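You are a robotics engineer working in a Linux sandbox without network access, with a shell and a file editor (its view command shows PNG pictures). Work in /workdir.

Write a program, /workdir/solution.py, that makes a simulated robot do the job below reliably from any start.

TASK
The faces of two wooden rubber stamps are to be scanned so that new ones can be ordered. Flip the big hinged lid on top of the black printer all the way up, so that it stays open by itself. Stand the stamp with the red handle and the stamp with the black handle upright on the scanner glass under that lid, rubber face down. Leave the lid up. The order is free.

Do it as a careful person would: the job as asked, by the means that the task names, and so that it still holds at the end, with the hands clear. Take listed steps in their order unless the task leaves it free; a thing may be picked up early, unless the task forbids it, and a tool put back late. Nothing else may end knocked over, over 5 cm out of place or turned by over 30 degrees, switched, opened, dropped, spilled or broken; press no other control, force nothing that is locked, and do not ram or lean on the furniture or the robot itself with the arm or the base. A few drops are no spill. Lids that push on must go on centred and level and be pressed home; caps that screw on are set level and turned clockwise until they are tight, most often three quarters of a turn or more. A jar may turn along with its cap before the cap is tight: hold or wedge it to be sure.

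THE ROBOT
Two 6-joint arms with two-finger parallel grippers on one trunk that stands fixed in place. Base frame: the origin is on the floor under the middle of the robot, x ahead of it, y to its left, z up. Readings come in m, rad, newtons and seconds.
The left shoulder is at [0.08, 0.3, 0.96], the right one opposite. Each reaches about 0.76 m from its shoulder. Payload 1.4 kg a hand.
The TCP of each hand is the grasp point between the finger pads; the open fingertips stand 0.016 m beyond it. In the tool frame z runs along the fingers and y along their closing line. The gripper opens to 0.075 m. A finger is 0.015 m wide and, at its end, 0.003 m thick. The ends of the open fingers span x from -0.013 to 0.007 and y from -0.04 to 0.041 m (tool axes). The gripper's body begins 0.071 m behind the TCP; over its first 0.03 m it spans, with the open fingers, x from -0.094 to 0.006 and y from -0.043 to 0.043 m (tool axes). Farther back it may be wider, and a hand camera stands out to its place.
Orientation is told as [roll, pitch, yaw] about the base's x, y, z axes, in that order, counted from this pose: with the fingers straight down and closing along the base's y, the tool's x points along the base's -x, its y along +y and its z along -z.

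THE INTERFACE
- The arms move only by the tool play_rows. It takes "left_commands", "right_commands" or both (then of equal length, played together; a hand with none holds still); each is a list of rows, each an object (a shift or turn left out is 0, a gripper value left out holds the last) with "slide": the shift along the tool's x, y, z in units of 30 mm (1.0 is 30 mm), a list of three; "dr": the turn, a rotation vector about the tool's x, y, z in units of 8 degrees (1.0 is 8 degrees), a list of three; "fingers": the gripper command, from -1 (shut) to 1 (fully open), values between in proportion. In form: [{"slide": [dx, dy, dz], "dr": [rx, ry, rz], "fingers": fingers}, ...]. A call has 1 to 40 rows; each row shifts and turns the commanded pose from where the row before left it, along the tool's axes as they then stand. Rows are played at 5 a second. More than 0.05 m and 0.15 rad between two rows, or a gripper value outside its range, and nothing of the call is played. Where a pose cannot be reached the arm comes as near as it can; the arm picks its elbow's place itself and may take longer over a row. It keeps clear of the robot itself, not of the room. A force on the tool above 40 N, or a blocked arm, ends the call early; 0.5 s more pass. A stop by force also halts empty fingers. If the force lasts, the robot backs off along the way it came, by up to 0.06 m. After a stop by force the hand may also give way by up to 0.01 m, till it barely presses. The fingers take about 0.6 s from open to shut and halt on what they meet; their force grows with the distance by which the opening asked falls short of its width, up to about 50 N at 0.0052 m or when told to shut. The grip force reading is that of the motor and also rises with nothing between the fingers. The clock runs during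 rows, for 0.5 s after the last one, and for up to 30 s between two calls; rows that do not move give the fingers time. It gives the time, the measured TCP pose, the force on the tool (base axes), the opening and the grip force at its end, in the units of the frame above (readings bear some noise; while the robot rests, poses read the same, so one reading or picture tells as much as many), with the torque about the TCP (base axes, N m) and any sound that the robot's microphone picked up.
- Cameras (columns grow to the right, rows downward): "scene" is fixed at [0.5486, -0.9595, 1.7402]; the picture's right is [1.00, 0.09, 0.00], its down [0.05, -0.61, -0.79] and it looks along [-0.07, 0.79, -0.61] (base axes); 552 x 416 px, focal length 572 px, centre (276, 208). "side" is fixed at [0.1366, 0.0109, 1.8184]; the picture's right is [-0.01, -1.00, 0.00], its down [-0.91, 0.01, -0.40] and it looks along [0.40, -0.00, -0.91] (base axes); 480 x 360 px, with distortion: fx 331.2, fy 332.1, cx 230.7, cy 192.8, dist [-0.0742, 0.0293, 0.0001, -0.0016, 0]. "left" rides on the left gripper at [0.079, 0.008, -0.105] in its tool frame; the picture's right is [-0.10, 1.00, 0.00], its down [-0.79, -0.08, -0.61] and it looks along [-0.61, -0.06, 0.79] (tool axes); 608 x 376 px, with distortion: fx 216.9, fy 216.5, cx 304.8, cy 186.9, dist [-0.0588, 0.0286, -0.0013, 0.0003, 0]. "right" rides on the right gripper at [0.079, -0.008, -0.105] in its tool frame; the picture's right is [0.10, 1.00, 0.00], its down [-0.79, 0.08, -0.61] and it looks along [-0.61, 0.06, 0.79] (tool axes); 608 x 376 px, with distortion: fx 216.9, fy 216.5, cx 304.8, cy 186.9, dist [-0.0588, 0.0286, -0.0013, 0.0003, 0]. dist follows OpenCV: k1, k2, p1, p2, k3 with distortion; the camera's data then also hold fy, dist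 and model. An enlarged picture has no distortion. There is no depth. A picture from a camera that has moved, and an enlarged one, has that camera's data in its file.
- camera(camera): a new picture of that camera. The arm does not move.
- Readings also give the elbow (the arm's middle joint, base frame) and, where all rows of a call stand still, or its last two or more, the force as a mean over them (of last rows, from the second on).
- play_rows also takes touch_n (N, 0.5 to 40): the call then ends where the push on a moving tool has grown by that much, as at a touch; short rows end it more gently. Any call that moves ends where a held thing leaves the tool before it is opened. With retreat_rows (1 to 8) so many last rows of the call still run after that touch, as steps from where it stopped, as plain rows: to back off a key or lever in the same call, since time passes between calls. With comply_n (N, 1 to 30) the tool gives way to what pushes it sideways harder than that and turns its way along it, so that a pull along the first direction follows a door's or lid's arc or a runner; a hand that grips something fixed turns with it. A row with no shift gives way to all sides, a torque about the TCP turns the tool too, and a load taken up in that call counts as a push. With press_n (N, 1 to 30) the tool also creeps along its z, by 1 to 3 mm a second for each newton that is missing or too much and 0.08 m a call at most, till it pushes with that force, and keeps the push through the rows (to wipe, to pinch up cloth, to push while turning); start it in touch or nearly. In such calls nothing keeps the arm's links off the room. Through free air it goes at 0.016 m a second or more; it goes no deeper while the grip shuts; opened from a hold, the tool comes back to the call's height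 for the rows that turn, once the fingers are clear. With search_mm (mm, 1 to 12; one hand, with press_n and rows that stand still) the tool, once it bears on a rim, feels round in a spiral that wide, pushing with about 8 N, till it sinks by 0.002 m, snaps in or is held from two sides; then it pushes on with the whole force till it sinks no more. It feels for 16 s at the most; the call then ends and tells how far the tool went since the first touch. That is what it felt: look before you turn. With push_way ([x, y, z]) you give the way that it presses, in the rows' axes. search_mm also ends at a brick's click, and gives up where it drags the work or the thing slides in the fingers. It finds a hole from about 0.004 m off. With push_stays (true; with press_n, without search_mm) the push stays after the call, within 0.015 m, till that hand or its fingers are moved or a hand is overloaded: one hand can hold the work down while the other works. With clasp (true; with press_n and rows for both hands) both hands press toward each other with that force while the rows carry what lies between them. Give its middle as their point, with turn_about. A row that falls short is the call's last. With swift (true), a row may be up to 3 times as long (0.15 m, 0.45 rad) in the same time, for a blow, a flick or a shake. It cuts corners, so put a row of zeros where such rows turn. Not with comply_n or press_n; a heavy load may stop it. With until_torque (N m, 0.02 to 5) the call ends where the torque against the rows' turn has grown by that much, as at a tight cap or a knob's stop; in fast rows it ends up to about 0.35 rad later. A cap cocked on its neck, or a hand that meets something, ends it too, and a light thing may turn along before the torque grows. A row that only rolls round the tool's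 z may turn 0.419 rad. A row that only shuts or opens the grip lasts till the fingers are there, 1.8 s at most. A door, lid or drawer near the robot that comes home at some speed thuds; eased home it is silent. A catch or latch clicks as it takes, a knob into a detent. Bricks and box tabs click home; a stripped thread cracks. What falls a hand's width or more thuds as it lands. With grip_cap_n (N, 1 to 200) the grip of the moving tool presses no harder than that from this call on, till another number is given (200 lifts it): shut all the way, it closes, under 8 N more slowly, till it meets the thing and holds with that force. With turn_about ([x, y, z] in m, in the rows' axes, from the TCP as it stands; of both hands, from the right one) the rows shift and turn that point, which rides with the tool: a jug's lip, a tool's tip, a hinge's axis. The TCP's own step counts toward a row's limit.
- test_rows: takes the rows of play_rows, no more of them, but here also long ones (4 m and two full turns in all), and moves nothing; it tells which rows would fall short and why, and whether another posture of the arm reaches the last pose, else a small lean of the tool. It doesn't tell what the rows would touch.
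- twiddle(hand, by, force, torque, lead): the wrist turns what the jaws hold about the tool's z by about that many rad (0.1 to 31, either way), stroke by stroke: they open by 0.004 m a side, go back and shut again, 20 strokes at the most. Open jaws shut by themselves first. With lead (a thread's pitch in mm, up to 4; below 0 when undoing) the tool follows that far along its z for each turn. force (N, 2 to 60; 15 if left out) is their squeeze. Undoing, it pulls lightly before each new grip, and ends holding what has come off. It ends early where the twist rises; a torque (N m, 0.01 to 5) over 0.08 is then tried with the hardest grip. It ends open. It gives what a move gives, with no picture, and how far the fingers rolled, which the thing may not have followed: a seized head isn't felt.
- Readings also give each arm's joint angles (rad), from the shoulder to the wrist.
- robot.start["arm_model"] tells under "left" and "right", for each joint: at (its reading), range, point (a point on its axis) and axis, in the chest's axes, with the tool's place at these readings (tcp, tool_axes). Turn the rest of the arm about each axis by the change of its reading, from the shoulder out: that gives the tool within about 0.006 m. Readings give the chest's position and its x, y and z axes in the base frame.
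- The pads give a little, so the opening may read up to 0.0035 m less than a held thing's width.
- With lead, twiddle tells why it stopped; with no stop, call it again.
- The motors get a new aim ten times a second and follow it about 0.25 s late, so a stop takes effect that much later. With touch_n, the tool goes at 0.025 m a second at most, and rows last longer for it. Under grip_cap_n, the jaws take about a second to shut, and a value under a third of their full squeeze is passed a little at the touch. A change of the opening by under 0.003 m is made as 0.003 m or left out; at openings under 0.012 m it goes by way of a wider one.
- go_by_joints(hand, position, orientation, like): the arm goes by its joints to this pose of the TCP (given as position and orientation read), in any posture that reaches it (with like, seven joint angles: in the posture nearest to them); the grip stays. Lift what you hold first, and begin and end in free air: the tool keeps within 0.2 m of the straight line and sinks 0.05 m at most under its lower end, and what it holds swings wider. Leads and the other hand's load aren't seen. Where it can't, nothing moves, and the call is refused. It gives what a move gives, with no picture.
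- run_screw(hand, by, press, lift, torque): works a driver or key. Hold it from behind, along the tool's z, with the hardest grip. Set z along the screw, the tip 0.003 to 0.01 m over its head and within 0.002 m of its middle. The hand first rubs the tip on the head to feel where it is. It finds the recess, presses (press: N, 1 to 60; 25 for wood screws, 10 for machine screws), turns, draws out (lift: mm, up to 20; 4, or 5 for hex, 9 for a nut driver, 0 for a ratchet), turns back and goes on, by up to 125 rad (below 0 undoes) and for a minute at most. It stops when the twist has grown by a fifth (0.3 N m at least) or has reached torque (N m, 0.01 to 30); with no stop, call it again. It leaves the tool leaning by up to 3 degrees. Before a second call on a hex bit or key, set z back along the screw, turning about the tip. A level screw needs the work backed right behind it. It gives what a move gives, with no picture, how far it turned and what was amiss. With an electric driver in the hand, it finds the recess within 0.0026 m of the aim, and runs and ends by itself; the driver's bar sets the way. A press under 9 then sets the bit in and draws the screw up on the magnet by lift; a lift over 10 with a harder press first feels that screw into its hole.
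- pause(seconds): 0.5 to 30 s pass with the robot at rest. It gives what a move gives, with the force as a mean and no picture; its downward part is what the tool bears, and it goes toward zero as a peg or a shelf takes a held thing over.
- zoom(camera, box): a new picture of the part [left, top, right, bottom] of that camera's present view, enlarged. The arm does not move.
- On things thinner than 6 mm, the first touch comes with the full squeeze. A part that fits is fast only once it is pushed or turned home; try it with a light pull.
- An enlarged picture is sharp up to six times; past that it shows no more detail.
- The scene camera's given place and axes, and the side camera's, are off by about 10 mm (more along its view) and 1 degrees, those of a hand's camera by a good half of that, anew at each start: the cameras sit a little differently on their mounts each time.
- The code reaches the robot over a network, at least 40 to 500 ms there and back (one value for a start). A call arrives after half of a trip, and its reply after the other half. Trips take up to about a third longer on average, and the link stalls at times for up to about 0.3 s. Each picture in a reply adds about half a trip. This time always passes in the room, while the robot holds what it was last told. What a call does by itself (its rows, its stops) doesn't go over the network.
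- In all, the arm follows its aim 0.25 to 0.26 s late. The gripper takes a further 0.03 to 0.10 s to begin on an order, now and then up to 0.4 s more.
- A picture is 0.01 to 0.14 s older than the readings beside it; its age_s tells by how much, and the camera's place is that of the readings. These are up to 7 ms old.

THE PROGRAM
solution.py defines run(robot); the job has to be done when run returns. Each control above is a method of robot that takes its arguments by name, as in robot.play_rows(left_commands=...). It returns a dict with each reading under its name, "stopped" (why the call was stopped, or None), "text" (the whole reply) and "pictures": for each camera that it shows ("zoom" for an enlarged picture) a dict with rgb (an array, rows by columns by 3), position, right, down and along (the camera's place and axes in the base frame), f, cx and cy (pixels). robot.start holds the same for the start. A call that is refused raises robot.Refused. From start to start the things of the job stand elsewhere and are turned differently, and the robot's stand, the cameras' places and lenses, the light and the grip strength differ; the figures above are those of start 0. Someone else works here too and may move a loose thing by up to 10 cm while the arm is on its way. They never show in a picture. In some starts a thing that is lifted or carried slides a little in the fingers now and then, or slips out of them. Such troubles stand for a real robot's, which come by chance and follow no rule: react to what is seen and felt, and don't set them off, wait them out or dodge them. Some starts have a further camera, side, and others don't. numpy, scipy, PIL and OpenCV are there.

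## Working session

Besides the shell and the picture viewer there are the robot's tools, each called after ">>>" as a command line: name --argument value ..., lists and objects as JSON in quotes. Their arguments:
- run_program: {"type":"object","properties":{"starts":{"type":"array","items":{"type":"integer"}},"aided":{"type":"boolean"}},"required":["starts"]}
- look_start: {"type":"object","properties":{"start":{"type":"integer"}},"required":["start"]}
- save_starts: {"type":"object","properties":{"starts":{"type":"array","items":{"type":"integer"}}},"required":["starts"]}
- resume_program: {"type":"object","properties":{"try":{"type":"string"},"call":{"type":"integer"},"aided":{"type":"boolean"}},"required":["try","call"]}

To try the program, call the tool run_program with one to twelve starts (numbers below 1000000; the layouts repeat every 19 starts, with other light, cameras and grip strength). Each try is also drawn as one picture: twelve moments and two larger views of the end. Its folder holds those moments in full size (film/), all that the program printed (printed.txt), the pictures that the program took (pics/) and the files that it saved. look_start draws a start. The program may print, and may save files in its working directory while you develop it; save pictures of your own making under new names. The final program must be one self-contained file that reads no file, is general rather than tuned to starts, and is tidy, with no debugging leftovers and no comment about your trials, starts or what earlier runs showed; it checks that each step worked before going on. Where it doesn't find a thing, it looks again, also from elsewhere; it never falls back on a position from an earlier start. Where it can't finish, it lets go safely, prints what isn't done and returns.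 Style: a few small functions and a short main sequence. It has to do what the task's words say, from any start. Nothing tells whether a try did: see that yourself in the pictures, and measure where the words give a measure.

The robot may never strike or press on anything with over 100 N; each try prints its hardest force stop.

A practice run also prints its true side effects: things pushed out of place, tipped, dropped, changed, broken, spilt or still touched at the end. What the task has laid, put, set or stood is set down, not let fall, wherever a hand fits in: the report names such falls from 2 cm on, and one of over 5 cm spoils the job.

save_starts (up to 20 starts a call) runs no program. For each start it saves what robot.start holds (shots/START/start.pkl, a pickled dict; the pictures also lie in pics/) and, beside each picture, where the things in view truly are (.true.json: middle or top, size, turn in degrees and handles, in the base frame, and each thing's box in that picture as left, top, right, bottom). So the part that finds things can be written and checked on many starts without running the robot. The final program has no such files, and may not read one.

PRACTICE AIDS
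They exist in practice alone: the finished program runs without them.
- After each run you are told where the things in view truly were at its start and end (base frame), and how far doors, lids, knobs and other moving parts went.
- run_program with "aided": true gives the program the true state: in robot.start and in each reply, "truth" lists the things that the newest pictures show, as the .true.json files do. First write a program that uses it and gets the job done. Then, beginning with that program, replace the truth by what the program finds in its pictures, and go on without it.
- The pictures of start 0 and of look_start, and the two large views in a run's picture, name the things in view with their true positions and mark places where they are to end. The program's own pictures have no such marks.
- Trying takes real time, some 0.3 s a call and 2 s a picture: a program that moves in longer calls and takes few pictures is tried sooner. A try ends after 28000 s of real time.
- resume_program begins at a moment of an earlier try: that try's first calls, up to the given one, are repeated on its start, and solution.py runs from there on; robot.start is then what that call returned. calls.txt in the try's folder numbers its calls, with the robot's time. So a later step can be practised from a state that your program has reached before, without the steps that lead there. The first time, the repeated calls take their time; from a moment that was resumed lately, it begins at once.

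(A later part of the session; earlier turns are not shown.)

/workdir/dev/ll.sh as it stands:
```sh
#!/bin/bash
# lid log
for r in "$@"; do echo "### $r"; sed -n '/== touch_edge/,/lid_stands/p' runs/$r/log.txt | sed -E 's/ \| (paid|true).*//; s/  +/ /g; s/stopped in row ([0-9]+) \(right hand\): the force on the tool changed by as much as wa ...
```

View /workdir/runs/025_start46/film.png

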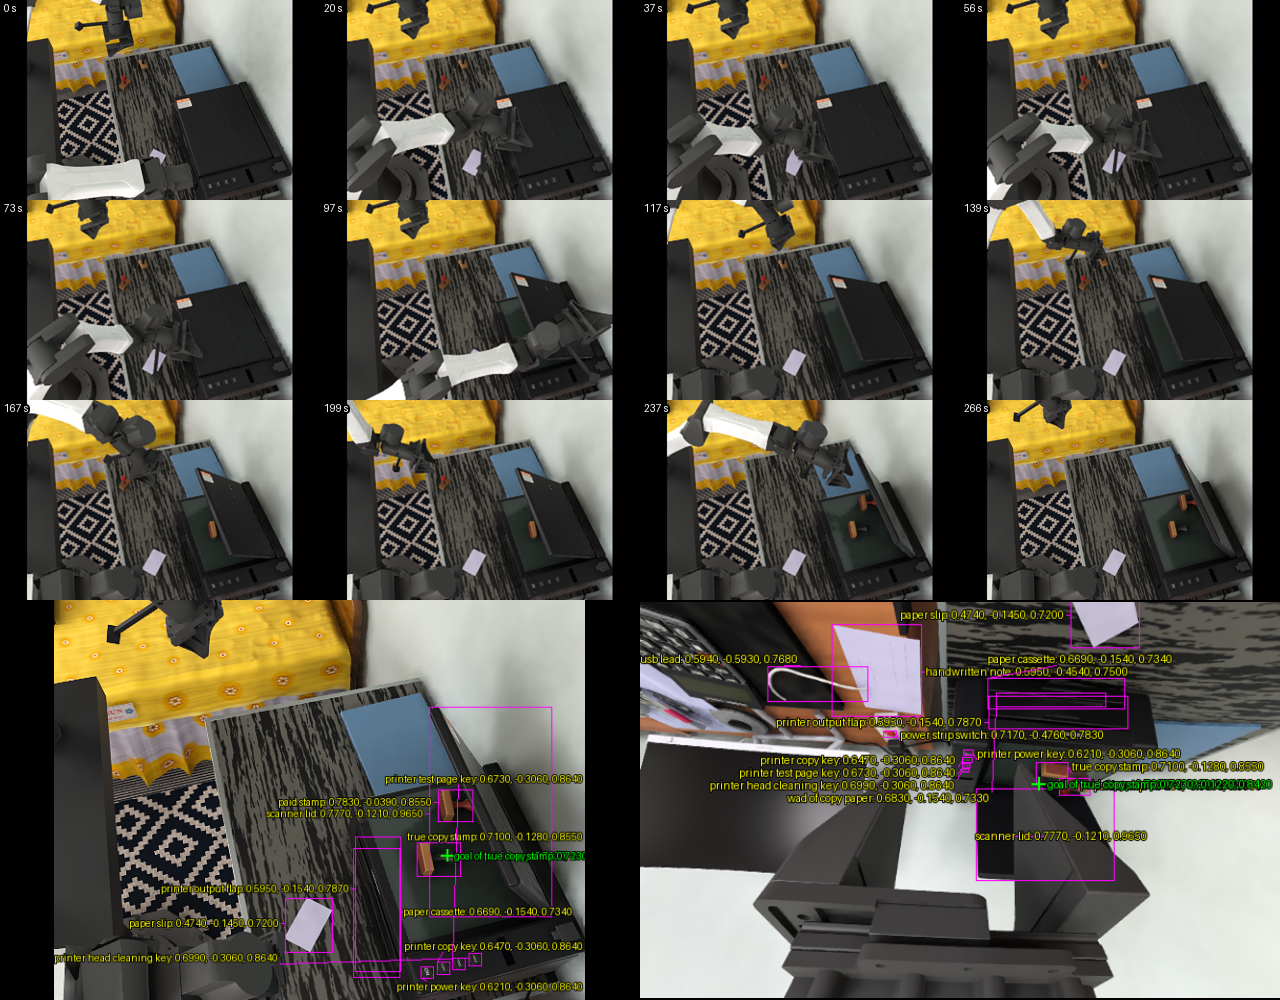

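```bash
cd /workdir; W=200 dev/ll.sh 025_start36 025_start42 025_start43 025_start44 025_start45 025_start47 | grep -v "touch_edge:\|open_lid\|lid_stands:"
```

```text
### 025_start36
== touch_edge -0.010352212247914048
14 x pr:442 t51 [ 0.033 -0.0886 0.1341] e [ -4. 1. -39.] [-4. 7. 0.] F [-2. -1. -5.] el87 lid 33.8 0.847
== pr True
sw:462 t52 [ 0.0342 -0.0883 0.1343] e [ -5.7 -1.1 -21.6] [-2. 4. -1.] F [-7. -4. -2.] el85 lid 34.2 0.847
sw:463 t54 [ 0.0577 -0.0819 0.1203] e [-9.3 2.3 -5.4] [-1. 1. -1.] F [-9. -4. -1.] el78 lid 34.7 0.847
sw:467 t56 [ 0.0939 -0.0812 0.1434] e [ 0.7 9.4 -50.3] [-2. 7. -0.] F [ 1. 3. -3.] el89 lid 44.5 0.847
sw:467 t57 [ 0.1252 -0.0864 0.1703] e [ -3.9 15.8 -33.6] [-1. 6. 2.] F [-11. -1. -2.] el84 lid 57.6 0.847
sw:467 t58 [ 0.1621 -0.0903 0.1948] e [-7.4 24.1 -2.6] [-0. 1. 3.] F [-12. 0. 1.] el73 lid 72.1 0.847
sw:467 t59 [ 0.1779 -0.0919 0.2012] e [-8.9 26.6 10.5] [-0. -1. 4.] F [-12. 2. -1.] el66 lid 77.6 0.847
sw:473 t67 [ 0.213 -0.0895 0.2092] e [-12. 19.1 31.2] [ 1. -4. 2.] F [-2. -1. 0.] el44 TOUCH35 lid 88.0 0.847
sw:473 t68 [ 0.2131 -0.0889 0.2096] e [-28.2 19.4 31.7] [ 1. -4. 2.] F [4. 2. 1.] el44 TOUCH3 lid 88.0 0.847
sw:476 t71 [ 0.2163 -0.1003 0.1912] e [-1.9 8. -5.2] [-0. 0. 1.] F [ 2. 2. -2.] el43 lid 88.0 0.847
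== sw True
### 025_start42
== touch_edge 0.005875147334984987
11 x pr:442 t52 [ 0.0165 -0.0875 0.0146] e [ -30.8 -1.9 -106.1] [-8. 20. 0.] F [-0. 0. 1.] el103 stopped in row 2 (right hand): the arm was blocked (hand on something outside); the comman lid 12.1 0.8
== pr True
sw:462 t53 [ 0.0266 -0.084 0.0307] e [-1.5 -2.4 -9.1] [-0. 2. -0.] F [-1. 0. 2.] el110 lid 12.1 0.841
sw:463 t54 [ 0.0523 -0.0822 0.0256] e [ -4.9 -0.4 -12.7] [-0. 2. 0.] F [-8. -3. 1.] el101 lid 12.1 0.841
sw:467 t56 [ 0.0588 -0.0834 0.0502] e [ -9.5 -0.5 -63.9] [-2. 9. -0.] F [-2. 2. -9.] el101 lid 18.2 0.841
sw:467 t58 [ 0.0745 -0.0834 0.093 ] e [ -4. -0.6 -61.8] [-2. 9. -1.] F [ 0. 3. -8.] el101 lid 30.5 0.841
sw:467 t59 [ 0.0982 -0.084 0.1319] e [ -0.8 0.5 -59.5] [-1. 8. -1.] F [-5. 0. -6.] el100 lid 43.0 0.841
sw:467 t60 [ 0.1353 -0.0851 0.1693] e [ -0.5 10.1 -34.4] [1. 6. 2.] F [-9. 0. -2.] el92 lid 58.5 0.841
sw:467 t62 [ 0.1812 -0.0888 0.1926] e [-2.2 20.8 2.1] [0. 0. 3.] F [-13. 2. 2.] el78 lid 74.1 0.841
sw:473 t65 [ 0.1903 -0.0868 0.1941] e [-37.1 22.1 25.1] [ 1. -5. 3.] F [ 1. 0. -0.] el74 TOUCH12 lid 77.2 0.841
sw:473 t66 [ 0.1917 -0.0873 0.1946] e [-44.7 22. 25.8] [ 1. -5. 3.] F [4. 1. 1.] el74 TOUCH5 lid 77.2 0.841
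sw:476 t68 [ 0.1948 -0.0994 0.1831] e [ 0.1 -2.1 -6.2] [-0. -0. -0.] F [-7. -1. -1.] el72 lid 77.2 0.841
== sw False
== touch_edge None
sw:462 t97 [ 0.0579 -0.0933 0.0266] e [ 2. -1.2 8.1] [ 1. -0. -1.] F [-0. -0. 4.] el103 lid 77.2 0.841
sw:463 t98 [ 0.0563 -0.0967 0.0346] e [-1.9 -0. -7. ] [-0. 1. -0.] F [ 6. 1. -4.] el102 lid 77.2 0.841
sw:467 t101 [ 0.074 -0.095 0.1132] e [ -1.2 2. -13.4] [-1. 2. -1.] F [ 1. 1. -1.] el100 lid 77.2 0.841
sw:467 t102 [ 0.1116 -0.1003 0.1498] e [ -0.7 1.8 -11.3] [-0. 1. -1.] F [ 2. 1. -0.] el98 lid 77.2 0.841
sw:467 t104 [ 0.1557 -0.1131 0.1745] e [-1.8 1.4 4.8] [ 0. 0. -0.] F [-5. 1. 1.] el88 lid 77.2 0.841
sw:467 t105 [ 0.1978 -0.1233 0.1764] e [-3.7 2.5 9.3] [-0. -0. -1.] F [-12. -1. 1.] el74 lid 77.9 0.841
sw:473 t112 [ 0.2304 -0.1225 0.1844] e [-13.3 2.7 16.7] [-0. -2. -1.] F [-2. -0. 0.] el57 TOUCH30 lid 88.0 0.841
sw:473 t113 [ 0.2305 -0.1224 0.1845] e [-26.3 3.2 16.8] [-0. -2. -1.] F [-0. 0. -1.] el57 TOUCH3 lid 88.0 0.841
sw:476 t114 [ 0.2306 -0.1234 0.1843] e [-1.6 3.8 4. ] [-0. -2. 0.] F [-1. 1. -0.] el57 lid 88.0 0.841
== sw True
### 025_start43
== touch_edge -0.011859535013749435
15 x pr:442 t54 [ 0.0359 -0.0882 0.1402] e [ -1.7 1.8 -44.3] [-3. 7. -0.] F [ 2. 2. -4.] el91 lid 36.7 0.844
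== pr True
sw:462 t55 [ 0.0385 -0.0868 0.1384] e [ -4.6 -0.2 -24.2] [-2. 3. -1.] F [-8. -2. -4.] el88 lid 36.8 0.844
sw:463 t57 [ 0.0609 -0.0831 0.1241] e [-8.3 1.4 -5.7] [-1. 2. -1.] F [-12. -3. -1.] el81 lid 37.5 0.844
sw:467 t59 [ 0.0984 -0.0844 0.1401] e [ 1. 7.6 -53.5] [-2. 8. -0.] F [ 2. 3. -4.] el92 lid 46.6 0.844
sw:467 t60 [ 0.1276 -0.0871 0.1669] e [ -2.8 15.5 -36.1] [-1. 7. 2.] F [-16. -0. -1.] el87 lid 59.3 0.844
sw:467 t61 [ 0.1638 -0.0894 0.1885] e [-5.7 25.5 -6.5] [-1. 2. 4.] F [-16. 0. -0.] el76 lid 73.0 0.844
sw:467 t62 [ 0.1764 -0.0902 0.1931] e [-7.5 27.8 3.6] [-0. -0. 4.] F [-14. 2. 1.] el70 lid 77.3 0.844
sw:473 t68 [ 0.2018 -0.0879 0.1979] e [-20.4 21. 23. ] [ 0. -3. 3.] F [ 2. -0. -0.] el57 TOUCH25 lid 85.4 0.844
sw:473 t70 [ 0.2019 -0.0882 0.1979] e [-37.2 20.7 23. ] [ 0. -3. 3.] F [1. 0. 1.] el57 TOUCH3 lid 85.4 0.844
sw:476 t72 [ 0.2063 -0.1059 0.1757] e [ 0.3 0.7 -11.3] [0. 1. 0.] F [-3. -0. -2.] el56 lid 85.4 0.844
== sw True
### 025_start44
== touch_edge -0.019206337448417713
13 x pr:442 t57 [-0.0174 -0.0696 0.0162] e [ -32.3 -0.9 -127.7] [-12. 24. 5.] F [-3. -1. 3.] el109 stopped in row 2 (right hand): the arm was blocked (hand on something outside); the comman lid 8.0 0.
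== pr True
sw:462 t59 [-0.0037 -0.0688 0.0293] e [ 3. -4.7 -6.2] [-1. 1. -0.] F [-1. 0. 2.] el119 lid 8.0 0.793
sw:463 t61 [ 0.0232 -0.0666 0.0219] e [ -6.5 -2.5 -14.4] [-2. 2. -0.] F [-13. -5. 3.] el110 lid 7.5 0.794
sw:467 t63 [ 0.0281 -0.0675 0.0494] e [ -7.1 -1.6 -51.6] [-6. 8. 1.] F [-1. 2. -8.] el107 lid 12.8 0.794
sw:467 t64 [ 0.0381 -0.0679 0.0806] e [ -6.1 -2.4 -60. ] [-6. 9. -1.] F [ 0. 3. -7.] el108 lid 21.7 0.794
sw:467 t66 [ 0.0571 -0.0696 0.1236] e [ -0.4 -3.4 -59.2] [-4. 8. -1.] F [ 2. 3. -4.] el109 lid 35.2 0.794
sw:467 t68 [ 0.0843 -0.0713 0.1552] e [ 1.3 -0.2 -61.7] [-3. 8. -1.] F [-3. 1. -7.] el109 lid 46.9 0.794
sw:467 t70 [ 0.1193 -0.0739 0.1858] e [ -0.7 9.5 -40.2] [-1. 6. 1.] F [-10. -1. -2.] el103 lid 60.9 0.794
sw:467 t71 [ 0.1607 -0.0764 0.2063] e [-4.6 20.9 -5.9] [-1. 1. 4.] F [-5. 2. 1.] el94 lid 74.8 0.794
sw:473 t80 [ 0.2004 -0.0757 0.2152] e [-7.3 14. 25.3] [ 1. -5. 2.] F [-10. -1. 2.] el79 lid 86.8 0.794
sw:473 t82 [ 0.2035 -0.0741 0.2176] e [-29.6 15. 27.5] [ 1. -5. 3.] F [-2. -0. -1.] el77 TOUCH6 lid 88.0 0.794
sw:473 t84 [ 0.2036 -0.0731 0.2176] e [-29.5 16. 27.6] [ 1. -5. 3.] F [1. 0. 0.] el77 TOUCH6 lid 88.0 0.794
sw:476 t88 [ 0.2067 -0.0876 0.1926] e [ -1.6 3.1 -15.3] [-0. 2. 0.] F [-18. -2. -4.] el76 lid 88.0 0.794
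== sw True
### 025_start45
== touch_edge -0.00016389867049308732
14 x pr:442 t53 [ 0.038 -0.0646 0.0918] e [-10.8 -0.7 -41. ] [-5. 8. 0.] F [-4. -0. -5.] el104 lid 29.0 0.791
== pr True
sw:462 t54 [ 0.0405 -0.0638 0.0954] e [ -5.8 -2. -17.1] [-2. 3. -1.] F [-2. -0. -3.] el104 lid 29.9 0.791
sw:463 t56 [ 0.0586 -0.0618 0.086 ] e [-9. 1.3 -7.3] [-2. 2. -0.] F [-11. -4. -0.] el100 lid 30.1 0.791
sw:467 t57 [ 0.0859 -0.0613 0.1124] e [ -2.8 4. -51.6] [-4. 8. -1.] F [ 2. 4. -4.] el107 lid 39.8 0.791
sw:467 t59 [ 0.1132 -0.0629 0.1395] e [ -3.4 10. -48.5] [-2. 8. 1.] F [-8. -1. -4.] el105 lid 50.6 0.791
sw:467 t60 [ 0.1482 -0.0649 0.166 ] e [ -3.9 19.4 -28.1] [-1. 5. 3.] F [-8. 1. -1.] el99 lid 63.1 0.791
sw:467 t62 [ 0.1862 -0.0689 0.1817] e [-8.2 28.6 1.4] [-1. 0. 4.] F [-12. 1. 1.] el88 lid 74.8 0.791
sw:473 t69 [ 0.2234 -0.0692 0.1908] e [-9.2 18.8 26. ] [ 0. -4. 3.] F [-9. 1. 2.] el73 lid 85.7 0.791
sw:473 t72 [ 0.2306 -0.0672 0.1933] e [-20.8 20.7 28.3] [ 0. -4. 3.] F [-3. -1. -0.] el69 TOUCH9 lid 88.0 0.791
sw:473 t73 [ 0.2304 -0.0667 0.1935] e [-21. 21.2 28.5] [ 0. -4. 3.] F [2. 1. 0.] el69 TOUCH5 lid 88.0 0.791
sw:476 t76 [ 0.2313 -0.0699 0.192 ] e [-4.8 15. 6.3] [-0. -2. 3.] F [-4. 0. -2.] el69 lid 88.0 0.791
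== sw True
### 025_start47
== touch_edge 0.017559078953428526
14 x pr:442 t68 [ 0.0476 -0.0845 0.0848] e [-13.6 3.4 -63.7] [-7. 13. 1.] F [-5. 0. -5.] el90 lid 25.5 0.843
== pr True
sw:462 t69 [ 0.0581 -0.0811 0.1056] e [ 0.6 0.6 -1.3] [-0. 0. -0.] F [5. 3. 0.] el92 lid 31.9 0.843
sw:463 t71 [ 0.0793 -0.0763 0.0973] e [-7.6 5.1 -4.7] [-1. 1. -0.] F [-13. -4. -0.] el83 lid 32.1 0.843
sw:467 t73 [ 0.1091 -0.0748 0.1192] e [ 0.1 9.3 -56.6] [-3. 9. 0.] F [ 6. 6. -6.] el93 lid 40.8 0.843
sw:467 t74 [ 0.1348 -0.0784 0.1414] e [ -1.9 15.7 -54.6] [-2. 9. 2.] F [-14. -1. -3.] el91 lid 50.3 0.843
sw:467 t76 [ 0.1664 -0.0783 0.1668] e [ -1.4 26.8 -35. ] [-1. 7. 4.] F [-12. 1. -0.] el85 lid 62.1 0.843
sw:467 t77 [ 0.2041 -0.0891 0.1827] e [-4. 29.9 -3.9] [-1. 2. 4.] F [-10. 2. -2.] el72 lid 73.9 0.843
sw:473 t86 [ 0.2422 -0.0866 0.1915] e [-6.1 19.2 23. ] [ 0. -3. 3.] F [-12. 0. 1.] el52 lid 85.4 0.843
sw:473 t89 [ 0.2509 -0.084 0.1944] e [-15.9 22.4 25.7] [ 0. -4. 3.] F [-2. 1. -1.] el45 TOUCH10 lid 88.0 0.843
sw:473 t90 [ 0.2507 -0.0836 0.1946] e [-16. 22.8 25.9] [ 0. -4. 3.] F [4. 1. 1.] el45 TOUCH5 lid 88.0 0.843
sw:476 t94 [ 0.2523 -0.0893 0.1905] e [-3.6 18.6 8. ] [ 0. -2. 3.] F [-4. 1. -0.] el44 lid 88.0 0.843
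== sw True
```

```bash
cd /workdir; cat dev/hang.py; for s in 36 40 42 43 44 45 47; do echo "## $s"; python3 dev/hang.py 025_start$s; done
```

```text
import re,sys,numpy as np
for r in sys.argv[1:]:
    print(r)
    for l in open(f'runs/{r}/log.txt'):
        if l.startswith('== plan_spot'): print('  ',l.strip())
        if not re.match(r'(carry|set_down|lower|lift)',l): continue
        a=re.findall(r'\[([-0-9., ]+)\]',l); v=[np.array(x.replace(',',' ').split(),float) for x in a]
        p=v[0]; st=[(np.array(m[1].split(','),float),m[2],m[3]) for m in re.findall(r'(paid|true) \[([^]]*)\] y(\S+) t(\S+)',l)]
        if not st: continue
        s=min(st,key=lambda s:np.linalg.norm(s[0]-p))
        u=p[:2]-[0.06,0.3]; rad=np.linalg.norm(u); u/=rad
        print('  ',l.split()[0],l.split()[1],'r %.3f z %.4f ez %5.1f'%(rad,p[2],v[1][2]),'F',v[3],'dz %.1f dr %.1f'%(1000*(p[2]-s[0][2]),1000*(s[0][:2]-p[:2])@u),'z',s[0][2],'t',s[2])
## 36
025_start36
   == plan_spot (array([ 0.6617, -0.0013,  0.842 ]), 58)
   carry:571 t93 r 0.393 z 0.7879 ez   0.0 F [-2.  2.  3.] dz 33.9 dr -0.8 z 0.754 t 0
   carry:572 t95 r 0.394 z 0.7886 ez   0.7 F [-2.  1.  2.] dz 33.6 dr -1.5 z 0.755 t 2
   carry:580 t96 r 0.392 z 0.8126 ez  -6.0 F [ 1.  0. -4.] dz 34.6 dr -2.4 z 0.778 t 2
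   carry:580 t99 r 0.374 z 0.9508 ez  -7.8 F [ 2.  0. -6.] dz 34.8 dr -3.2 z 0.916 t 2
   carry:580 t103 r 0.565 z 0.9557 ez   2.1 F [-9.  3. -2.] dz 35.7 dr -4.5 z 0.92 t 2
   carry:580 t106 r 0.639 z 0.9534 ez   4.7 F [-12.   6.  -2.] dz 36.4 dr -5.3 z 0.917 t 2
   set_down:560 t108 r 0.675 z 0.9367 ez   5.0 F [-7.  4. -2.] dz 37.7 dr -5.6 z 0.899 t 2
   set_down:564 t109 r 0.675 z 0.9349 ez   7.2 F [-3.  2.  1.] dz 37.9 dr -6.2 z 0.897 t 2
   set_down:564 t110 r 0.675 z 0.9325 ez   8.8 F [ 1. -0.  2.] dz 37.5 dr -6.4 z 0.895 t 2
   set_down:564 t111 r 0.674 z 0.9227 ez   3.1 F [-6.  3.  0.] dz 37.7 dr -6.9 z 0.885 t 1
   set_down:564 t112 r 0.675 z 0.9211 ez   5.5 F [-2.  0.  1.] dz 37.1 dr -6.9 z 0.884 t 2
   set_down:564 t112 r 0.674 z 0.9152 ez   3.6 F [-4.  2.  2.] dz 37.2 dr -7.0 z 0.878 t 2
   set_down:564 t113 r 0.675 z 0.9143 ez   6.7 F [ 2. -0.  2.] dz 37.3 dr -7.0 z 0.877 t 2
   set_down:564 t114 r 0.676 z 0.9140 ez  10.3 F [0. 0. 2.] dz 37.0 dr -6.5 z 0.877 t 1
   set_down:564 t115 r 0.679 z 0.9143 ez  14.6 F [ 2. -2.  2.] dz 37.3 dr -7.2 z 0.877 t 2
   == plan_spot (array([0.6974, 0.0602, 0.842 ]), 60)
   carry:571 t139 r 0.565 z 0.7906 ez   4.2 F [-3.  0.  2.] dz 36.6 dr -2.4 z 0.754 t 0
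   carry:572 t141 r 0.565 z 0.7910 ez   4.6 F [-4. -0.  2.] dz 37.0 dr -2.7 z 0.754 t 1
   carry:580 t142 r 0.561 z 0.8083 ez -12.7 F [ 2. -0. -3.] dz 38.3 dr -3.9 z 0.77 t 2
   carry:580 t145 r 0.545 z 0.9485 ez -12.5 F [ 0.  1. -4.] dz 37.5 dr -3.1 z 0.911 t 2
   carry:580 t150 r 0.571 z 0.9572 ez   1.2 F [-6.  4. -0.] dz 37.2 dr -3.2 z 0.92 t 1
   carry:580 t152 r 0.648 z 0.9545 ez   3.5 F [-8.  3. -0.] dz 38.5 dr -3.9 z 0.916 t 1
   set_down:560 t155 r 0.682 z 0.9382 ez   4.2 F [-10.   4.  -2.] dz 39.2 dr -5.8 z 0.899 t 1
   set_down:564 t156 r 0.683 z 0.9343 ez   4.3 F [-9.  3. -0.] dz 39.3 dr -5.4 z 0.895 t 1
   set_down:564 t157 r 0.684 z 0.9340 ez   8.0 F [-2.  0.  2.] dz 39.0 dr -5.8 z 0.895 t 1
   set_down:564 t158 r 0.684 z 0.9296 ez   7.6 F [-4.  2.  2.] dz 38.6 dr -5.6 z 0.891 t 1
   set_down:564 t159 r 0.683 z 0.9224 ez   4.4 F [2. 0. 1.] dz 39.4 dr -5.8 z 0.883 t 1
   set_down:564 t160 r 0.684 z 0.9227 ez   8.7 F [-0.  0.  2.] dz 38.7 dr -6.0 z 0.884 t 1
   set_down:564 t161 r 0.684 z 0.9191 ez   9.1 F [ 0. -1.  1.] dz 39.1 dr -5.6 z 0.88 t 1
   set_down:564 t162 r 0.684 z 0.9154 ez   9.4 F [0. 0. 2.] dz 39.4 dr -6.1 z 0.876 t 1
   set_down:564 t163 r 0.686 z 0.9152 ez  13.2 F [ 1. -1.  1.] dz 39.2 dr -6.6 z 0.876 t 2
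## 40
025_start40
   == plan_spot (array([ 0.6528, -0.0956,  0.842 ]), 70)
   carry:571 t94 r 0.385 z 0.7770 ez  -2.6 F [-0.  1.  2.] dz 23.0 dr -3.7 z 0.754 t 0
   carry:572 t95 r 0.385 z 0.7770 ez  -2.6 F [-1. -0.  2.] dz 23.0 dr -4.2 z 0.754 t 2
   carry:580 t96 r 0.388 z 0.8033 ez  -3.7 F [ 2. -0. -4.] dz 23.3 dr -4.0 z 0.78 t 2
   carry:580 t99 r 0.366 z 0.9389 ez  -8.0 F [ 0.  1. -5.] dz 23.9 dr -4.2 z 0.915 t 2
   carry:580 t104 r 0.604 z 0.9408 ez  -1.1 F [-6.  5.  0.] dz 24.8 dr -2.6 z 0.916 t 10
   carry:580 t106 r 0.679 z 0.9377 ez   0.8 F [-8.  6. -1.] dz 25.7 dr -2.1 z 0.912 t 13
   set_down:560 t109 r 0.715 z 0.9203 ez   0.4 F [-4.  4.  2.] dz 25.3 dr -2.5 z 0.895 t 14
   set_down:564 t110 r 0.715 z 0.9182 ez   2.3 F [ 1. -0.  1.] dz 26.2 dr -2.4 z 0.892 t 13
   set_down:564 t111 r 0.715 z 0.9152 ez   3.3 F [ 4. -4.  2.] dz 26.2 dr -2.6 z 0.889 t 13
   set_down:564 t112 r 0.715 z 0.9098 ez   1.9 F [-2.  2.  1.] dz 26.8 dr -2.7 z 0.883 t 13
   set_down:564 t113 r 0.716 z 0.9085 ez   4.6 F [-5.  4.  1.] dz 26.5 dr -2.2 z 0.882 t 13
   set_down:564 t114 r 0.717 z 0.9069 ez   7.0 F [-6.  4.  2.] dz 25.9 dr -2.5 z 0.881 t 13
   set_down:564 t115 r 0.717 z 0.9068 ez  10.9 F [-0.  1.  3.] dz 25.8 dr -2.5 z 0.881 t 13
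   == plan_spot (array([ 0.6945, -0.0388,  0.842 ]), 70)
   carry:571 t138 r 0.584 z 0.7792 ez   0.9 F [-2.  1.  2.] dz 25.2 dr -5.2 z 0.754 t 0
   carry:572 t140 r 0.584 z 0.7794 ez   1.1 F [-1.  1.  2.] dz 24.4 dr -5.6 z 0.755 t 2
   carry:580 t141 r 0.584 z 0.7986 ez -10.8 F [-1.  1. -2.] dz 24.6 dr -6.2 z 0.774 t 2
   carry:580 t144 r 0.565 z 0.9352 ez -14.1 F [ 1. -1. -3.] dz 26.2 dr -5.0 z 0.909 t 1
   carry:580 t146 r 0.609 z 0.9395 ez  -4.8 F [-6.  4. -1.] dz 26.5 dr -3.4 z 0.913 t 7
   carry:580 t148 r 0.686 z 0.9405 ez   1.2 F [-8.  5. -1.] dz 27.5 dr -1.7 z 0.913 t 8
   set_down:560 t151 r 0.721 z 0.9237 ez   1.3 F [-11.   6.  -0.] dz 28.7 dr -2.0 z 0.895 t 8
   set_down:564 t152 r 0.721 z 0.9202 ez   1.8 F [-5.  2.  0.] dz 28.2 dr -2.2 z 0.892 t 7
   set_down:564 t153 r 0.721 z 0.9182 ez   3.8 F [-4.  1.  1.] dz 28.2 dr -1.7 z 0.89 t 7
   set_down:564 t154 r 0.722 z 0.9165 ez   6.1 F [ 8. -4.  1.] dz 28.5 dr -1.9 z 0.888 t 8
   set_down:564 t155 r 0.722 z 0.9130 ez   6.6 F [2. 0. 1.] dz 28.0 dr -2.1 z 0.885 t 8
   set_down:564 t156 r 0.722 z 0.9071 ez   4.7 F [ 2. -0.  1.] dz 28.1 dr -2.8 z 0.879 t 8
   set_down:564 t158 r 0.722 z 0.9070 ez   8.6 F [-7.  3.  2.] dz 28.0 dr -2.4 z 0.879 t 8
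   set_down:564 t159 r 0.723 z 0.9066 ez  12.2 F [-4.  2.  1.] dz 27.6 dr -2.1 z 0.879 t 7
## 42
025_start42
   == plan_spot (array([ 0.6544, -0.0948,  0.842 ]), 70)
   carry:571 t135 r 0.443 z 0.7746 ez  -0.7 F [-1.  1.  2.] dz 20.6 dr -6.0 z 0.754 t 0
   carry:572 t136 r 0.444 z 0.7746 ez  -0.7 F [-0. -0.  1.] dz 20.6 dr -6.6 z 0.754 t 0
   carry:580 t137 r 0.445 z 0.7989 ez  -5.7 F [ 2. -1. -4.] dz 20.9 dr -7.0 z 0.778 t 1
   carry:580 t140 r 0.422 z 0.9347 ez  -9.8 F [-0.  0. -4.] dz 21.7 dr -7.3 z 0.913 t 1
   carry:580 t144 r 0.602 z 0.9386 ez  -0.9 F [-5.  4.  0.] dz 24.6 dr -4.5 z 0.914 t 6
   carry:580 t146 r 0.677 z 0.9340 ez  -0.5 F [-8.  6. -0.] dz 25.0 dr -4.4 z 0.909 t 6
   set_down:560 t149 r 0.713 z 0.9176 ez   0.0 F [-9.  6. -0.] dz 25.6 dr -4.5 z 0.892 t 6
   set_down:564 t150 r 0.713 z 0.9144 ez   0.8 F [-1.  1.  1.] dz 25.4 dr -4.6 z 0.889 t 6
   set_down:564 t151 r 0.713 z 0.9121 ez   2.5 F [-2.  1.  1.] dz 26.1 dr -4.6 z 0.886 t 6
   set_down:564 t152 r 0.714 z 0.9079 ez   2.3 F [-5.  1.  1.] dz 25.9 dr -4.9 z 0.882 t 6
   set_down:564 t153 r 0.714 z 0.9073 ez   5.7 F [-0. -0.  2.] dz 25.3 dr -4.7 z 0.882 t 6
   set_down:564 t154 r 0.714 z 0.9041 ez   6.5 F [-0. -1.  2.] dz 25.1 dr -4.8 z 0.879 t 6
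   set_down:564 t155 r 0.715 z 0.9037 ez  10.1 F [-5.  3.  3.] dz 25.7 dr -4.2 z 0.878 t 6
   == plan_spot (array([ 0.6961, -0.038 ,  0.842 ]), 70)
   carry:571 t176 r 0.443 z 0.7741 ez  -1.3 F [-2.  1.  1.] dz 20.1 dr -6.1 z 0.754 t 0
   carry:572 t177 r 0.444 z 0.7742 ez  -1.2 F [-1.  1.  2.] dz 19.2 dr -5.6 z 0.755 t 2
   carry:580 t178 r 0.444 z 0.7991 ez  -5.1 F [ 2. -1. -5.] dz 20.1 dr -6.3 z 0.779 t 2
   carry:580 t181 r 0.421 z 0.9332 ez -10.9 F [-0. -0. -3.] dz 21.2 dr -6.7 z 0.912 t 2
   carry:580 t185 r 0.609 z 0.9378 ez  -1.3 F [-7.  3.  0.] dz 21.8 dr -3.1 z 0.916 t 9
   carry:580 t187 r 0.684 z 0.9339 ez  -0.2 F [-10.   5.  -0.] dz 22.9 dr -2.8 z 0.911 t 9
   set_down:560 t190 r 0.720 z 0.9175 ez   0.4 F [-18.   8.  -0.] dz 22.5 dr -2.0 z 0.895 t 9
   set_down:564 t190 r 0.720 z 0.9155 ez   2.4 F [-2.  1.  1.] dz 23.5 dr -1.8 z 0.892 t 9
   set_down:564 t191 r 0.720 z 0.9139 ez   4.8 F [-1. -0.  2.] dz 22.9 dr -2.0 z 0.891 t 9
   set_down:564 t192 r 0.721 z 0.9092 ez   4.1 F [-5.  2.  2.] dz 23.2 dr -2.3 z 0.886 t 9
   set_down:564 t193 r 0.721 z 0.9068 ez   5.7 F [-4.  2.  2.] dz 22.8 dr -2.1 z 0.884 t 9
   set_down:564 t194 r 0.721 z 0.9008 ez   3.7 F [-3.  2.  2.] dz 22.8 dr -2.6 z 0.878 t 9
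   set_down:564 t195 r 0.722 z 0.9012 ez   8.1 F [ 1. -2.  2.] dz 23.2 dr -2.8 z 0.878 t 9
   set_down:564 t196 r 0.723 z 0.9006 ez  11.5 F [-0. -0.  3.] dz 22.6 dr -2.3 z 0.878 t 8
## 43
025_start43
   == plan_spot (array([ 0.6649, -0.0359,  0.842 ]), 64)
   carry:571 t98 r 0.455 z 0.7585 ez   0.4 F [-1.  1.  2.] dz 4.5 dr -6.0 z 0.754 t 0
   carry:572 t100 r 0.456 z 0.7587 ez   0.6 F [-2.  1.  2.] dz 3.7 dr -6.3 z 0.755 t 2
   carry:580 t101 r 0.457 z 0.7846 ez  -4.1 F [ 2. -2. -4.] dz 3.6 dr -6.4 z 0.781 t 2
   carry:580 t104 r 0.435 z 0.9211 ez  -7.6 F [ 0. -0. -3.] dz 3.1 dr -7.6 z 0.918 t 2
   carry:580 t109 r 0.580 z 0.9255 ez   1.8 F [-5.  3. -0.] dz 4.5 dr -8.2 z 0.921 t 3
   carry:580 t111 r 0.655 z 0.9206 ez   1.9 F [-10.   6.  -1.] dz 4.6 dr -9.0 z 0.916 t 3
   set_down:560 t114 r 0.691 z 0.9040 ez   2.3 F [-12.   7.  -1.] dz 6.0 dr -10.2 z 0.898 t 3
   set_down:564 t115 r 0.691 z 0.8997 ez   2.0 F [-5.  3.  1.] dz 5.7 dr -10.6 z 0.894 t 3
   set_down:564 t116 r 0.691 z 0.8984 ez   4.7 F [-6.  4.  2.] dz 6.4 dr -10.4 z 0.892 t 3
   set_down:564 t117 r 0.692 z 0.8939 ez   4.2 F [-2.  1.  2.] dz 5.9 dr -10.1 z 0.888 t 3
   set_down:564 t118 r 0.693 z 0.8931 ez   7.4 F [-1.  1.  2.] dz 6.1 dr -10.6 z 0.887 t 3
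   set_down:564 t119 r 0.693 z 0.8900 ez   8.3 F [ 1. -1.  2.] dz 6.0 dr -10.1 z 0.884 t 3
   set_down:564 t120 r 0.693 z 0.8845 ez   6.8 F [-1.  0.  1.] dz 5.5 dr -10.0 z 0.879 t 3
   set_down:564 t121 r 0.694 z 0.8832 ez   9.5 F [-0.  1.  2.] dz 6.2 dr -9.8 z 0.877 t 3
   == plan_spot (array([0.7049, 0.0221, 0.842 ]), 66)
   carry:571 t147 r 0.555 z 0.7606 ez   1.3 F [-3.  2.  2.] dz 6.6 dr -10.6 z 0.754 t 0
   carry:572 t148 r 0.555 z 0.7606 ez   1.3 F [-3.  2.  2.] dz 6.6 dr -10.7 z 0.754 t 0
   carry:580 t150 r 0.556 z 0.7837 ez  -6.9 F [ 6. -2. -6.] dz 6.7 dr -11.1 z 0.777 t 0
   carry:580 t153 r 0.534 z 0.9188 ez -11.7 F [ 3. -0. -3.] dz 5.8 dr -12.1 z 0.913 t 1
   carry:580 t156 r 0.590 z 0.9249 ez  -0.6 F [-5.  3. -0.] dz 6.9 dr -10.6 z 0.918 t 3
   carry:580 t158 r 0.668 z 0.9219 ez   1.4 F [-8.  3. -1.] dz 7.9 dr -13.3 z 0.914 t 3
   set_down:560 t162 r 0.703 z 0.9057 ez   2.2 F [-6.  3.  0.] dz 8.7 dr -13.9 z 0.897 t 3
   set_down:564 t162 r 0.702 z 0.8973 ez  -2.2 F [-9.  3.  1.] dz 8.3 dr -14.8 z 0.889 t 2
   set_down:564 t163 r 0.703 z 0.8962 ez   0.7 F [-9.  5.  2.] dz 8.2 dr -14.8 z 0.888 t 2
   set_down:564 t164 r 0.704 z 0.8958 ez   4.3 F [-2.  2.  1.] dz 7.8 dr -14.0 z 0.888 t 3
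   set_down:564 t165 r 0.704 z 0.8937 ez   6.2 F [-3.  1.  2.] dz 7.7 dr -14.3 z 0.886 t 3
   set_down:564 t166 r 0.705 z 0.8926 ez   9.0 F [ 0. -0.  2.] dz 8.6 dr -13.7 z 0.884 t 3
   set_down:564 t167 r 0.704 z 0.8860 ez   6.5 F [-0.  0.  2.] dz 8.0 dr -13.3 z 0.878 t 3
   set_down:564 t169 r 0.705 z 0.8857 ez  10.1 F [ 5. -3.  2.] dz 8.7 dr -13.7 z 0.877 t 3
## 44
025_start44
   == plan_spot (array([ 0.6209, -0.0482,  0.842 ]), 54)
   carry:571 t116 r 0.368 z 0.7713 ez  -0.7 F [-1. -0.  2.] dz 17.3 dr -6.4 z 0.754 t 0
   carry:572 t117 r 0.368 z 0.7714 ez  -0.6 F [0. 1. 1.] dz 16.4 dr -6.7 z 0.755 t 2
   carry:580 t119 r 0.367 z 0.7976 ez  -3.8 F [ 1.  1. -4.] dz 16.6 dr -7.5 z 0.781 t 2
   carry:580 t123 r 0.346 z 0.9334 ez  -8.0 F [-0. -0. -3.] dz 17.4 dr -7.4 z 0.916 t 2
   carry:580 t128 r 0.549 z 0.9359 ez  -0.5 F [-3.  2.  1.] dz 18.9 dr -8.2 z 0.917 t 2
   carry:580 t132 r 0.623 z 0.9325 ez   1.1 F [-7.  4. -1.] dz 20.5 dr -7.4 z 0.912 t 2
   set_down:560 t135 r 0.660 z 0.9165 ez   2.1 F [-8.  5. -0.] dz 20.5 dr -7.3 z 0.896 t 2
   set_down:564 t136 r 0.659 z 0.9134 ez   3.0 F [-2.  1. -0.] dz 20.4 dr -6.9 z 0.893 t 2
   set_down:564 t138 r 0.661 z 0.9131 ez   6.7 F [ 1. -0.  1.] dz 20.1 dr -6.9 z 0.893 t 2
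   set_down:564 t138 r 0.660 z 0.9082 ez   5.8 F [ 5. -3.  2.] dz 21.2 dr -6.8 z 0.887 t 2
   set_down:564 t140 r 0.659 z 0.9027 ez   4.3 F [-6.  4.  1.] dz 20.7 dr -7.2 z 0.882 t 2
   set_down:564 t141 r 0.660 z 0.8991 ez   4.7 F [ 0. -0.  2.] dz 20.1 dr -7.2 z 0.879 t 2
   set_down:564 t142 r 0.660 z 0.8976 ez   7.2 F [ 1. -1.  1.] dz 20.6 dr -7.6 z 0.877 t 2
   set_down:564 t143 r 0.661 z 0.8975 ez  11.0 F [ 0. -0.  2.] dz 20.5 dr -7.6 z 0.877 t 2
   == plan_spot (array([0.6532, 0.0129, 0.842 ]), 56)
   carry:571 t175 r 0.451 z 0.7685 ez   0.2 F [-2.  0.  3.] dz 14.5 dr -5.7 z 0.754 t 0
   carry:572 t177 r 0.452 z 0.7685 ez   0.2 F [-3.  1.  1.] dz 14.5 dr -5.9 z 0.754 t 0
   carry:580 t178 r 0.452 z 0.7947 ez  -3.8 F [ 2. -0. -4.] dz 15.7 dr -5.7 z 0.779 t 1
   carry:580 t182 r 0.430 z 0.9293 ez  -9.2 F [ 3.  0. -4.] dz 16.3 dr -6.8 z 0.913 t 2
   carry:580 t187 r 0.547 z 0.9329 ez  -0.6 F [-4.  3.  0.] dz 16.9 dr -6.6 z 0.916 t 3
   carry:580 t190 r 0.622 z 0.9287 ez   0.2 F [-7.  3. -2.] dz 16.7 dr -6.8 z 0.912 t 3
   set_down:560 t194 r 0.658 z 0.9148 ez   3.3 F [-10.   6.  -2.] dz 17.8 dr -6.7 z 0.897 t 2
   set_down:564 t195 r 0.658 z 0.9129 ez   5.4 F [ 3. -1.  2.] dz 17.9 dr -6.8 z 0.895 t 2
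   set_down:564 t196 r 0.659 z 0.9103 ez   6.8 F [ 6. -3.  2.] dz 18.3 dr -6.4 z 0.892 t 2
   set_down:564 t197 r 0.659 z 0.9063 ez   6.8 F [1. 0. 2.] dz 18.3 dr -6.3 z 0.888 t 2
   set_down:564 t199 r 0.658 z 0.9018 ez   6.3 F [-3.  1.  2.] dz 17.8 dr -7.1 z 0.884 t 2
   set_down:564 t200 r 0.659 z 0.8973 ez   5.8 F [ 1. -1.  2.] dz 17.3 dr -6.2 z 0.88 t 2
   set_down:564 t201 r 0.659 z 0.8949 ez   7.4 F [ 2. -1.  3.] dz 17.9 dr -6.3 z 0.877 t 2
   set_down:564 t202 r 0.660 z 0.8944 ez  10.9 F [ 4. -3.  3.] dz 17.4 dr -6.8 z 0.877 t 2
## 45
025_start45
   == plan_spot (array([ 0.6174, -0.0541,  0.842 ]), 54)
   carry:571 t96 r 0.372 z 0.7814 ez   1.3 F [-0.  0.  3.] dz 27.4 dr -3.2 z 0.754 t 0
   carry:572 t98 r 0.372 z 0.7815 ez   1.4 F [-2.  0.  2.] dz 26.5 dr -3.4 z 0.755 t 2
   carry:580 t99 r 0.368 z 0.8058 ez  -5.7 F [ 0.  0. -4.] dz 26.8 dr -3.7 z 0.779 t 2
   carry:580 t102 r 0.351 z 0.9444 ez  -7.1 F [ 3.  0. -4.] dz 27.4 dr -4.4 z 0.917 t 2
   carry:580 t107 r 0.549 z 0.9466 ez   0.1 F [-3.  1. -1.] dz 30.6 dr -6.3 z 0.916 t 2
   carry:580 t110 r 0.626 z 0.9445 ez   3.0 F [-8.  5. -2.] dz 31.5 dr -6.8 z 0.913 t 2
   set_down:560 t112 r 0.661 z 0.9288 ez   4.3 F [-8.  5. -2.] dz 31.8 dr -6.6 z 0.897 t 2
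   set_down:564 t113 r 0.662 z 0.9278 ez   7.3 F [ 2. -1.  1.] dz 31.8 dr -6.5 z 0.896 t 2
   set_down:564 t114 r 0.661 z 0.9234 ez   6.9 F [ 0. -1.  0.] dz 32.4 dr -6.9 z 0.891 t 2
   set_down:564 t114 r 0.661 z 0.9190 ez   6.5 F [ 1. -2.  1.] dz 32.0 dr -7.1 z 0.887 t 2
   set_down:564 t115 r 0.662 z 0.9166 ez   8.1 F [-0. -1.  2.] dz 31.6 dr -7.0 z 0.885 t 2
   set_down:564 t116 r 0.661 z 0.9093 ez   4.8 F [ 4. -2.  2.] dz 32.3 dr -7.8 z 0.877 t 2
   set_down:564 t117 r 0.662 z 0.9084 ez   7.9 F [-1.  2.  1.] dz 31.4 dr -6.7 z 0.877 t 2
   set_down:564 t118 r 0.665 z 0.9092 ez  12.6 F [ 3. -3.  4.] dz 32.2 dr -7.8 z 0.877 t 3
   == plan_spot (array([0.6504, 0.0066, 0.842 ]), 56)
   carry:571 t138 r 0.473 z 0.7830 ez   1.7 F [-2.  2.  2.] dz 29.0 dr -4.7 z 0.754 t 0
   carry:572 t140 r 0.473 z 0.7830 ez   1.7 F [-3.  1.  2.] dz 28.0 dr -5.0 z 0.755 t 1
   carry:580 t141 r 0.470 z 0.8052 ez  -7.8 F [ 0.  0. -2.] dz 29.2 dr -6.1 z 0.776 t 2
   carry:580 t144 r 0.452 z 0.9450 ez  -8.0 F [ 1. -1. -3.] dz 30.0 dr -5.4 z 0.915 t 2
   carry:580 t146 r 0.547 z 0.9490 ez   1.0 F [-6.  3. -1.] dz 30.0 dr -5.8 z 0.919 t 1
   carry:580 t149 r 0.624 z 0.9453 ez   2.3 F [-8.  4. -1.] dz 31.3 dr -5.5 z 0.914 t 1
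   set_down:560 t152 r 0.660 z 0.9292 ez   3.2 F [-10.   5.  -1.] dz 32.2 dr -5.5 z 0.897 t 1
   set_down:564 t152 r 0.660 z 0.9284 ez   6.4 F [-2.  2.  1.] dz 31.4 dr -5.2 z 0.897 t 1
   set_down:564 t153 r 0.660 z 0.9248 ez   6.8 F [ 8. -3.  2.] dz 32.8 dr -5.9 z 0.892 t 1
   set_down:564 t154 r 0.659 z 0.9200 ez   6.0 F [ 1. -0.  2.] dz 32.0 dr -5.1 z 0.888 t 1
   set_down:564 t155 r 0.660 z 0.9172 ez   7.2 F [ 0. -0.  1.] dz 31.2 dr -5.7 z 0.886 t 1
   set_down:564 t156 r 0.660 z 0.9129 ez   6.9 F [-0. -1.  2.] dz 31.9 dr -6.1 z 0.881 t 1
   set_down:564 t156 r 0.660 z 0.9082 ez   6.2 F [-3.  3.  1.] dz 31.2 dr -6.6 z 0.877 t 1
   set_down:564 t157 r 0.661 z 0.9083 ez  10.3 F [ 7. -3.  3.] dz 31.3 dr -6.5 z 0.877 t 2
## 47
025_start47
   == plan_spot (array([ 0.649 , -0.0547,  0.842 ]), 62)
   carry:571 t126 r 0.413 z 0.7778 ez  -0.4 F [-2.  1.  2.] dz 23.8 dr -6.4 z 0.754 t 0
   carry:572 t128 r 0.414 z 0.7782 ez  -0.1 F [-1.  1.  3.] dz 23.2 dr -6.4 z 0.755 t 3
   carry:580 t129 r 0.415 z 0.8014 ez  -6.7 F [-0.  0. -6.] dz 24.4 dr -7.2 z 0.777 t 3
   carry:580 t134 r 0.394 z 0.9395 ez  -8.6 F [ 1.  1. -2.] dz 33.5 dr -7.1 z 0.906 t 3
   carry:580 t139 r 0.579 z 0.9427 ez  -0.5 F [-8.  5.  0.] dz 34.7 dr -11.4 z 0.908 t 3
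   carry:580 t142 r 0.655 z 0.9401 ez   1.9 F [-12.   7.  -2.] dz 36.1 dr -10.5 z 0.904 t 3
   set_down:560 t146 r 0.690 z 0.9235 ez   2.3 F [-10.   7.  -0.] dz 36.5 dr -10.3 z 0.887 t 3
   set_down:564 t147 r 0.690 z 0.9210 ez   3.9 F [-3.  2.  0.] dz 37.0 dr -10.5 z 0.884 t 3
   set_down:564 t148 r 0.691 z 0.9172 ez   4.1 F [0. 0. 2.] dz 37.2 dr -10.9 z 0.88 t 3
   set_down:564 t149 r 0.691 z 0.9145 ez   5.4 F [ 0. -0.  1.] dz 36.5 dr -11.7 z 0.878 t 3
   set_down:564 t150 r 0.693 z 0.9142 ez   9.0 F [ 0. -0.  2.] dz 37.2 dr -11.5 z 0.877 t 3
   == plan_spot (array([ 0.6976, -0.0005,  0.842 ]), 68)
   carry:571 t186 r 0.559 z 0.7808 ez   2.7 F [-4.  2.  1.] dz 26.8 dr -16.7 z 0.754 t 0
   carry:572 t188 r 0.559 z 0.7808 ez   2.7 F [-3.  0.  2.] dz 26.8 dr -16.8 z 0.754 t 0
   carry:580 t190 r 0.558 z 0.7970 ez -13.7 F [ 4. -1. -4.] dz 27.0 dr -18.1 z 0.77 t 2
   carry:580 t194 r 0.542 z 0.9380 ez -12.7 F [-0.  1. -4.] dz 28.0 dr -18.2 z 0.91 t 2
   carry:580 t197 r 0.596 z 0.9433 ez  -2.5 F [-4.  3.  0.] dz 30.3 dr -17.2 z 0.913 t 4
   carry:580 t200 r 0.673 z 0.9433 ez   2.5 F [-8.  5. -0.] dz 31.3 dr -16.0 z 0.912 t 5
   set_down:560 t204 r 0.709 z 0.9272 ez   3.4 F [-10.   5.   0.] dz 31.2 dr -15.4 z 0.896 t 5
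   set_down:564 t205 r 0.709 z 0.9265 ez   6.7 F [-3.  2.  1.] dz 31.5 dr -16.0 z 0.895 t 5
   set_down:564 t206 r 0.710 z 0.9231 ez   7.3 F [-1.  1.  1.] dz 32.1 dr -16.2 z 0.891 t 5
   set_down:564 t207 r 0.710 z 0.9188 ez   7.0 F [ 7. -3.  1.] dz 31.8 dr -16.3 z 0.887 t 4
   set_down:564 t208 r 0.709 z 0.9152 ez   7.4 F [1. 0. 1.] dz 32.2 dr -16.8 z 0.883 t 4
   set_down:564 t209 r 0.709 z 0.9098 ez   6.0 F [-2.  1.  1.] dz 31.8 dr -16.1 z 0.878 t 4
   set_down:564 t210 r 0.710 z 0.9096 ez   9.8 F [-1.  0.  2.] dz 31.6 dr -16.4 z 0.878 t 5
```

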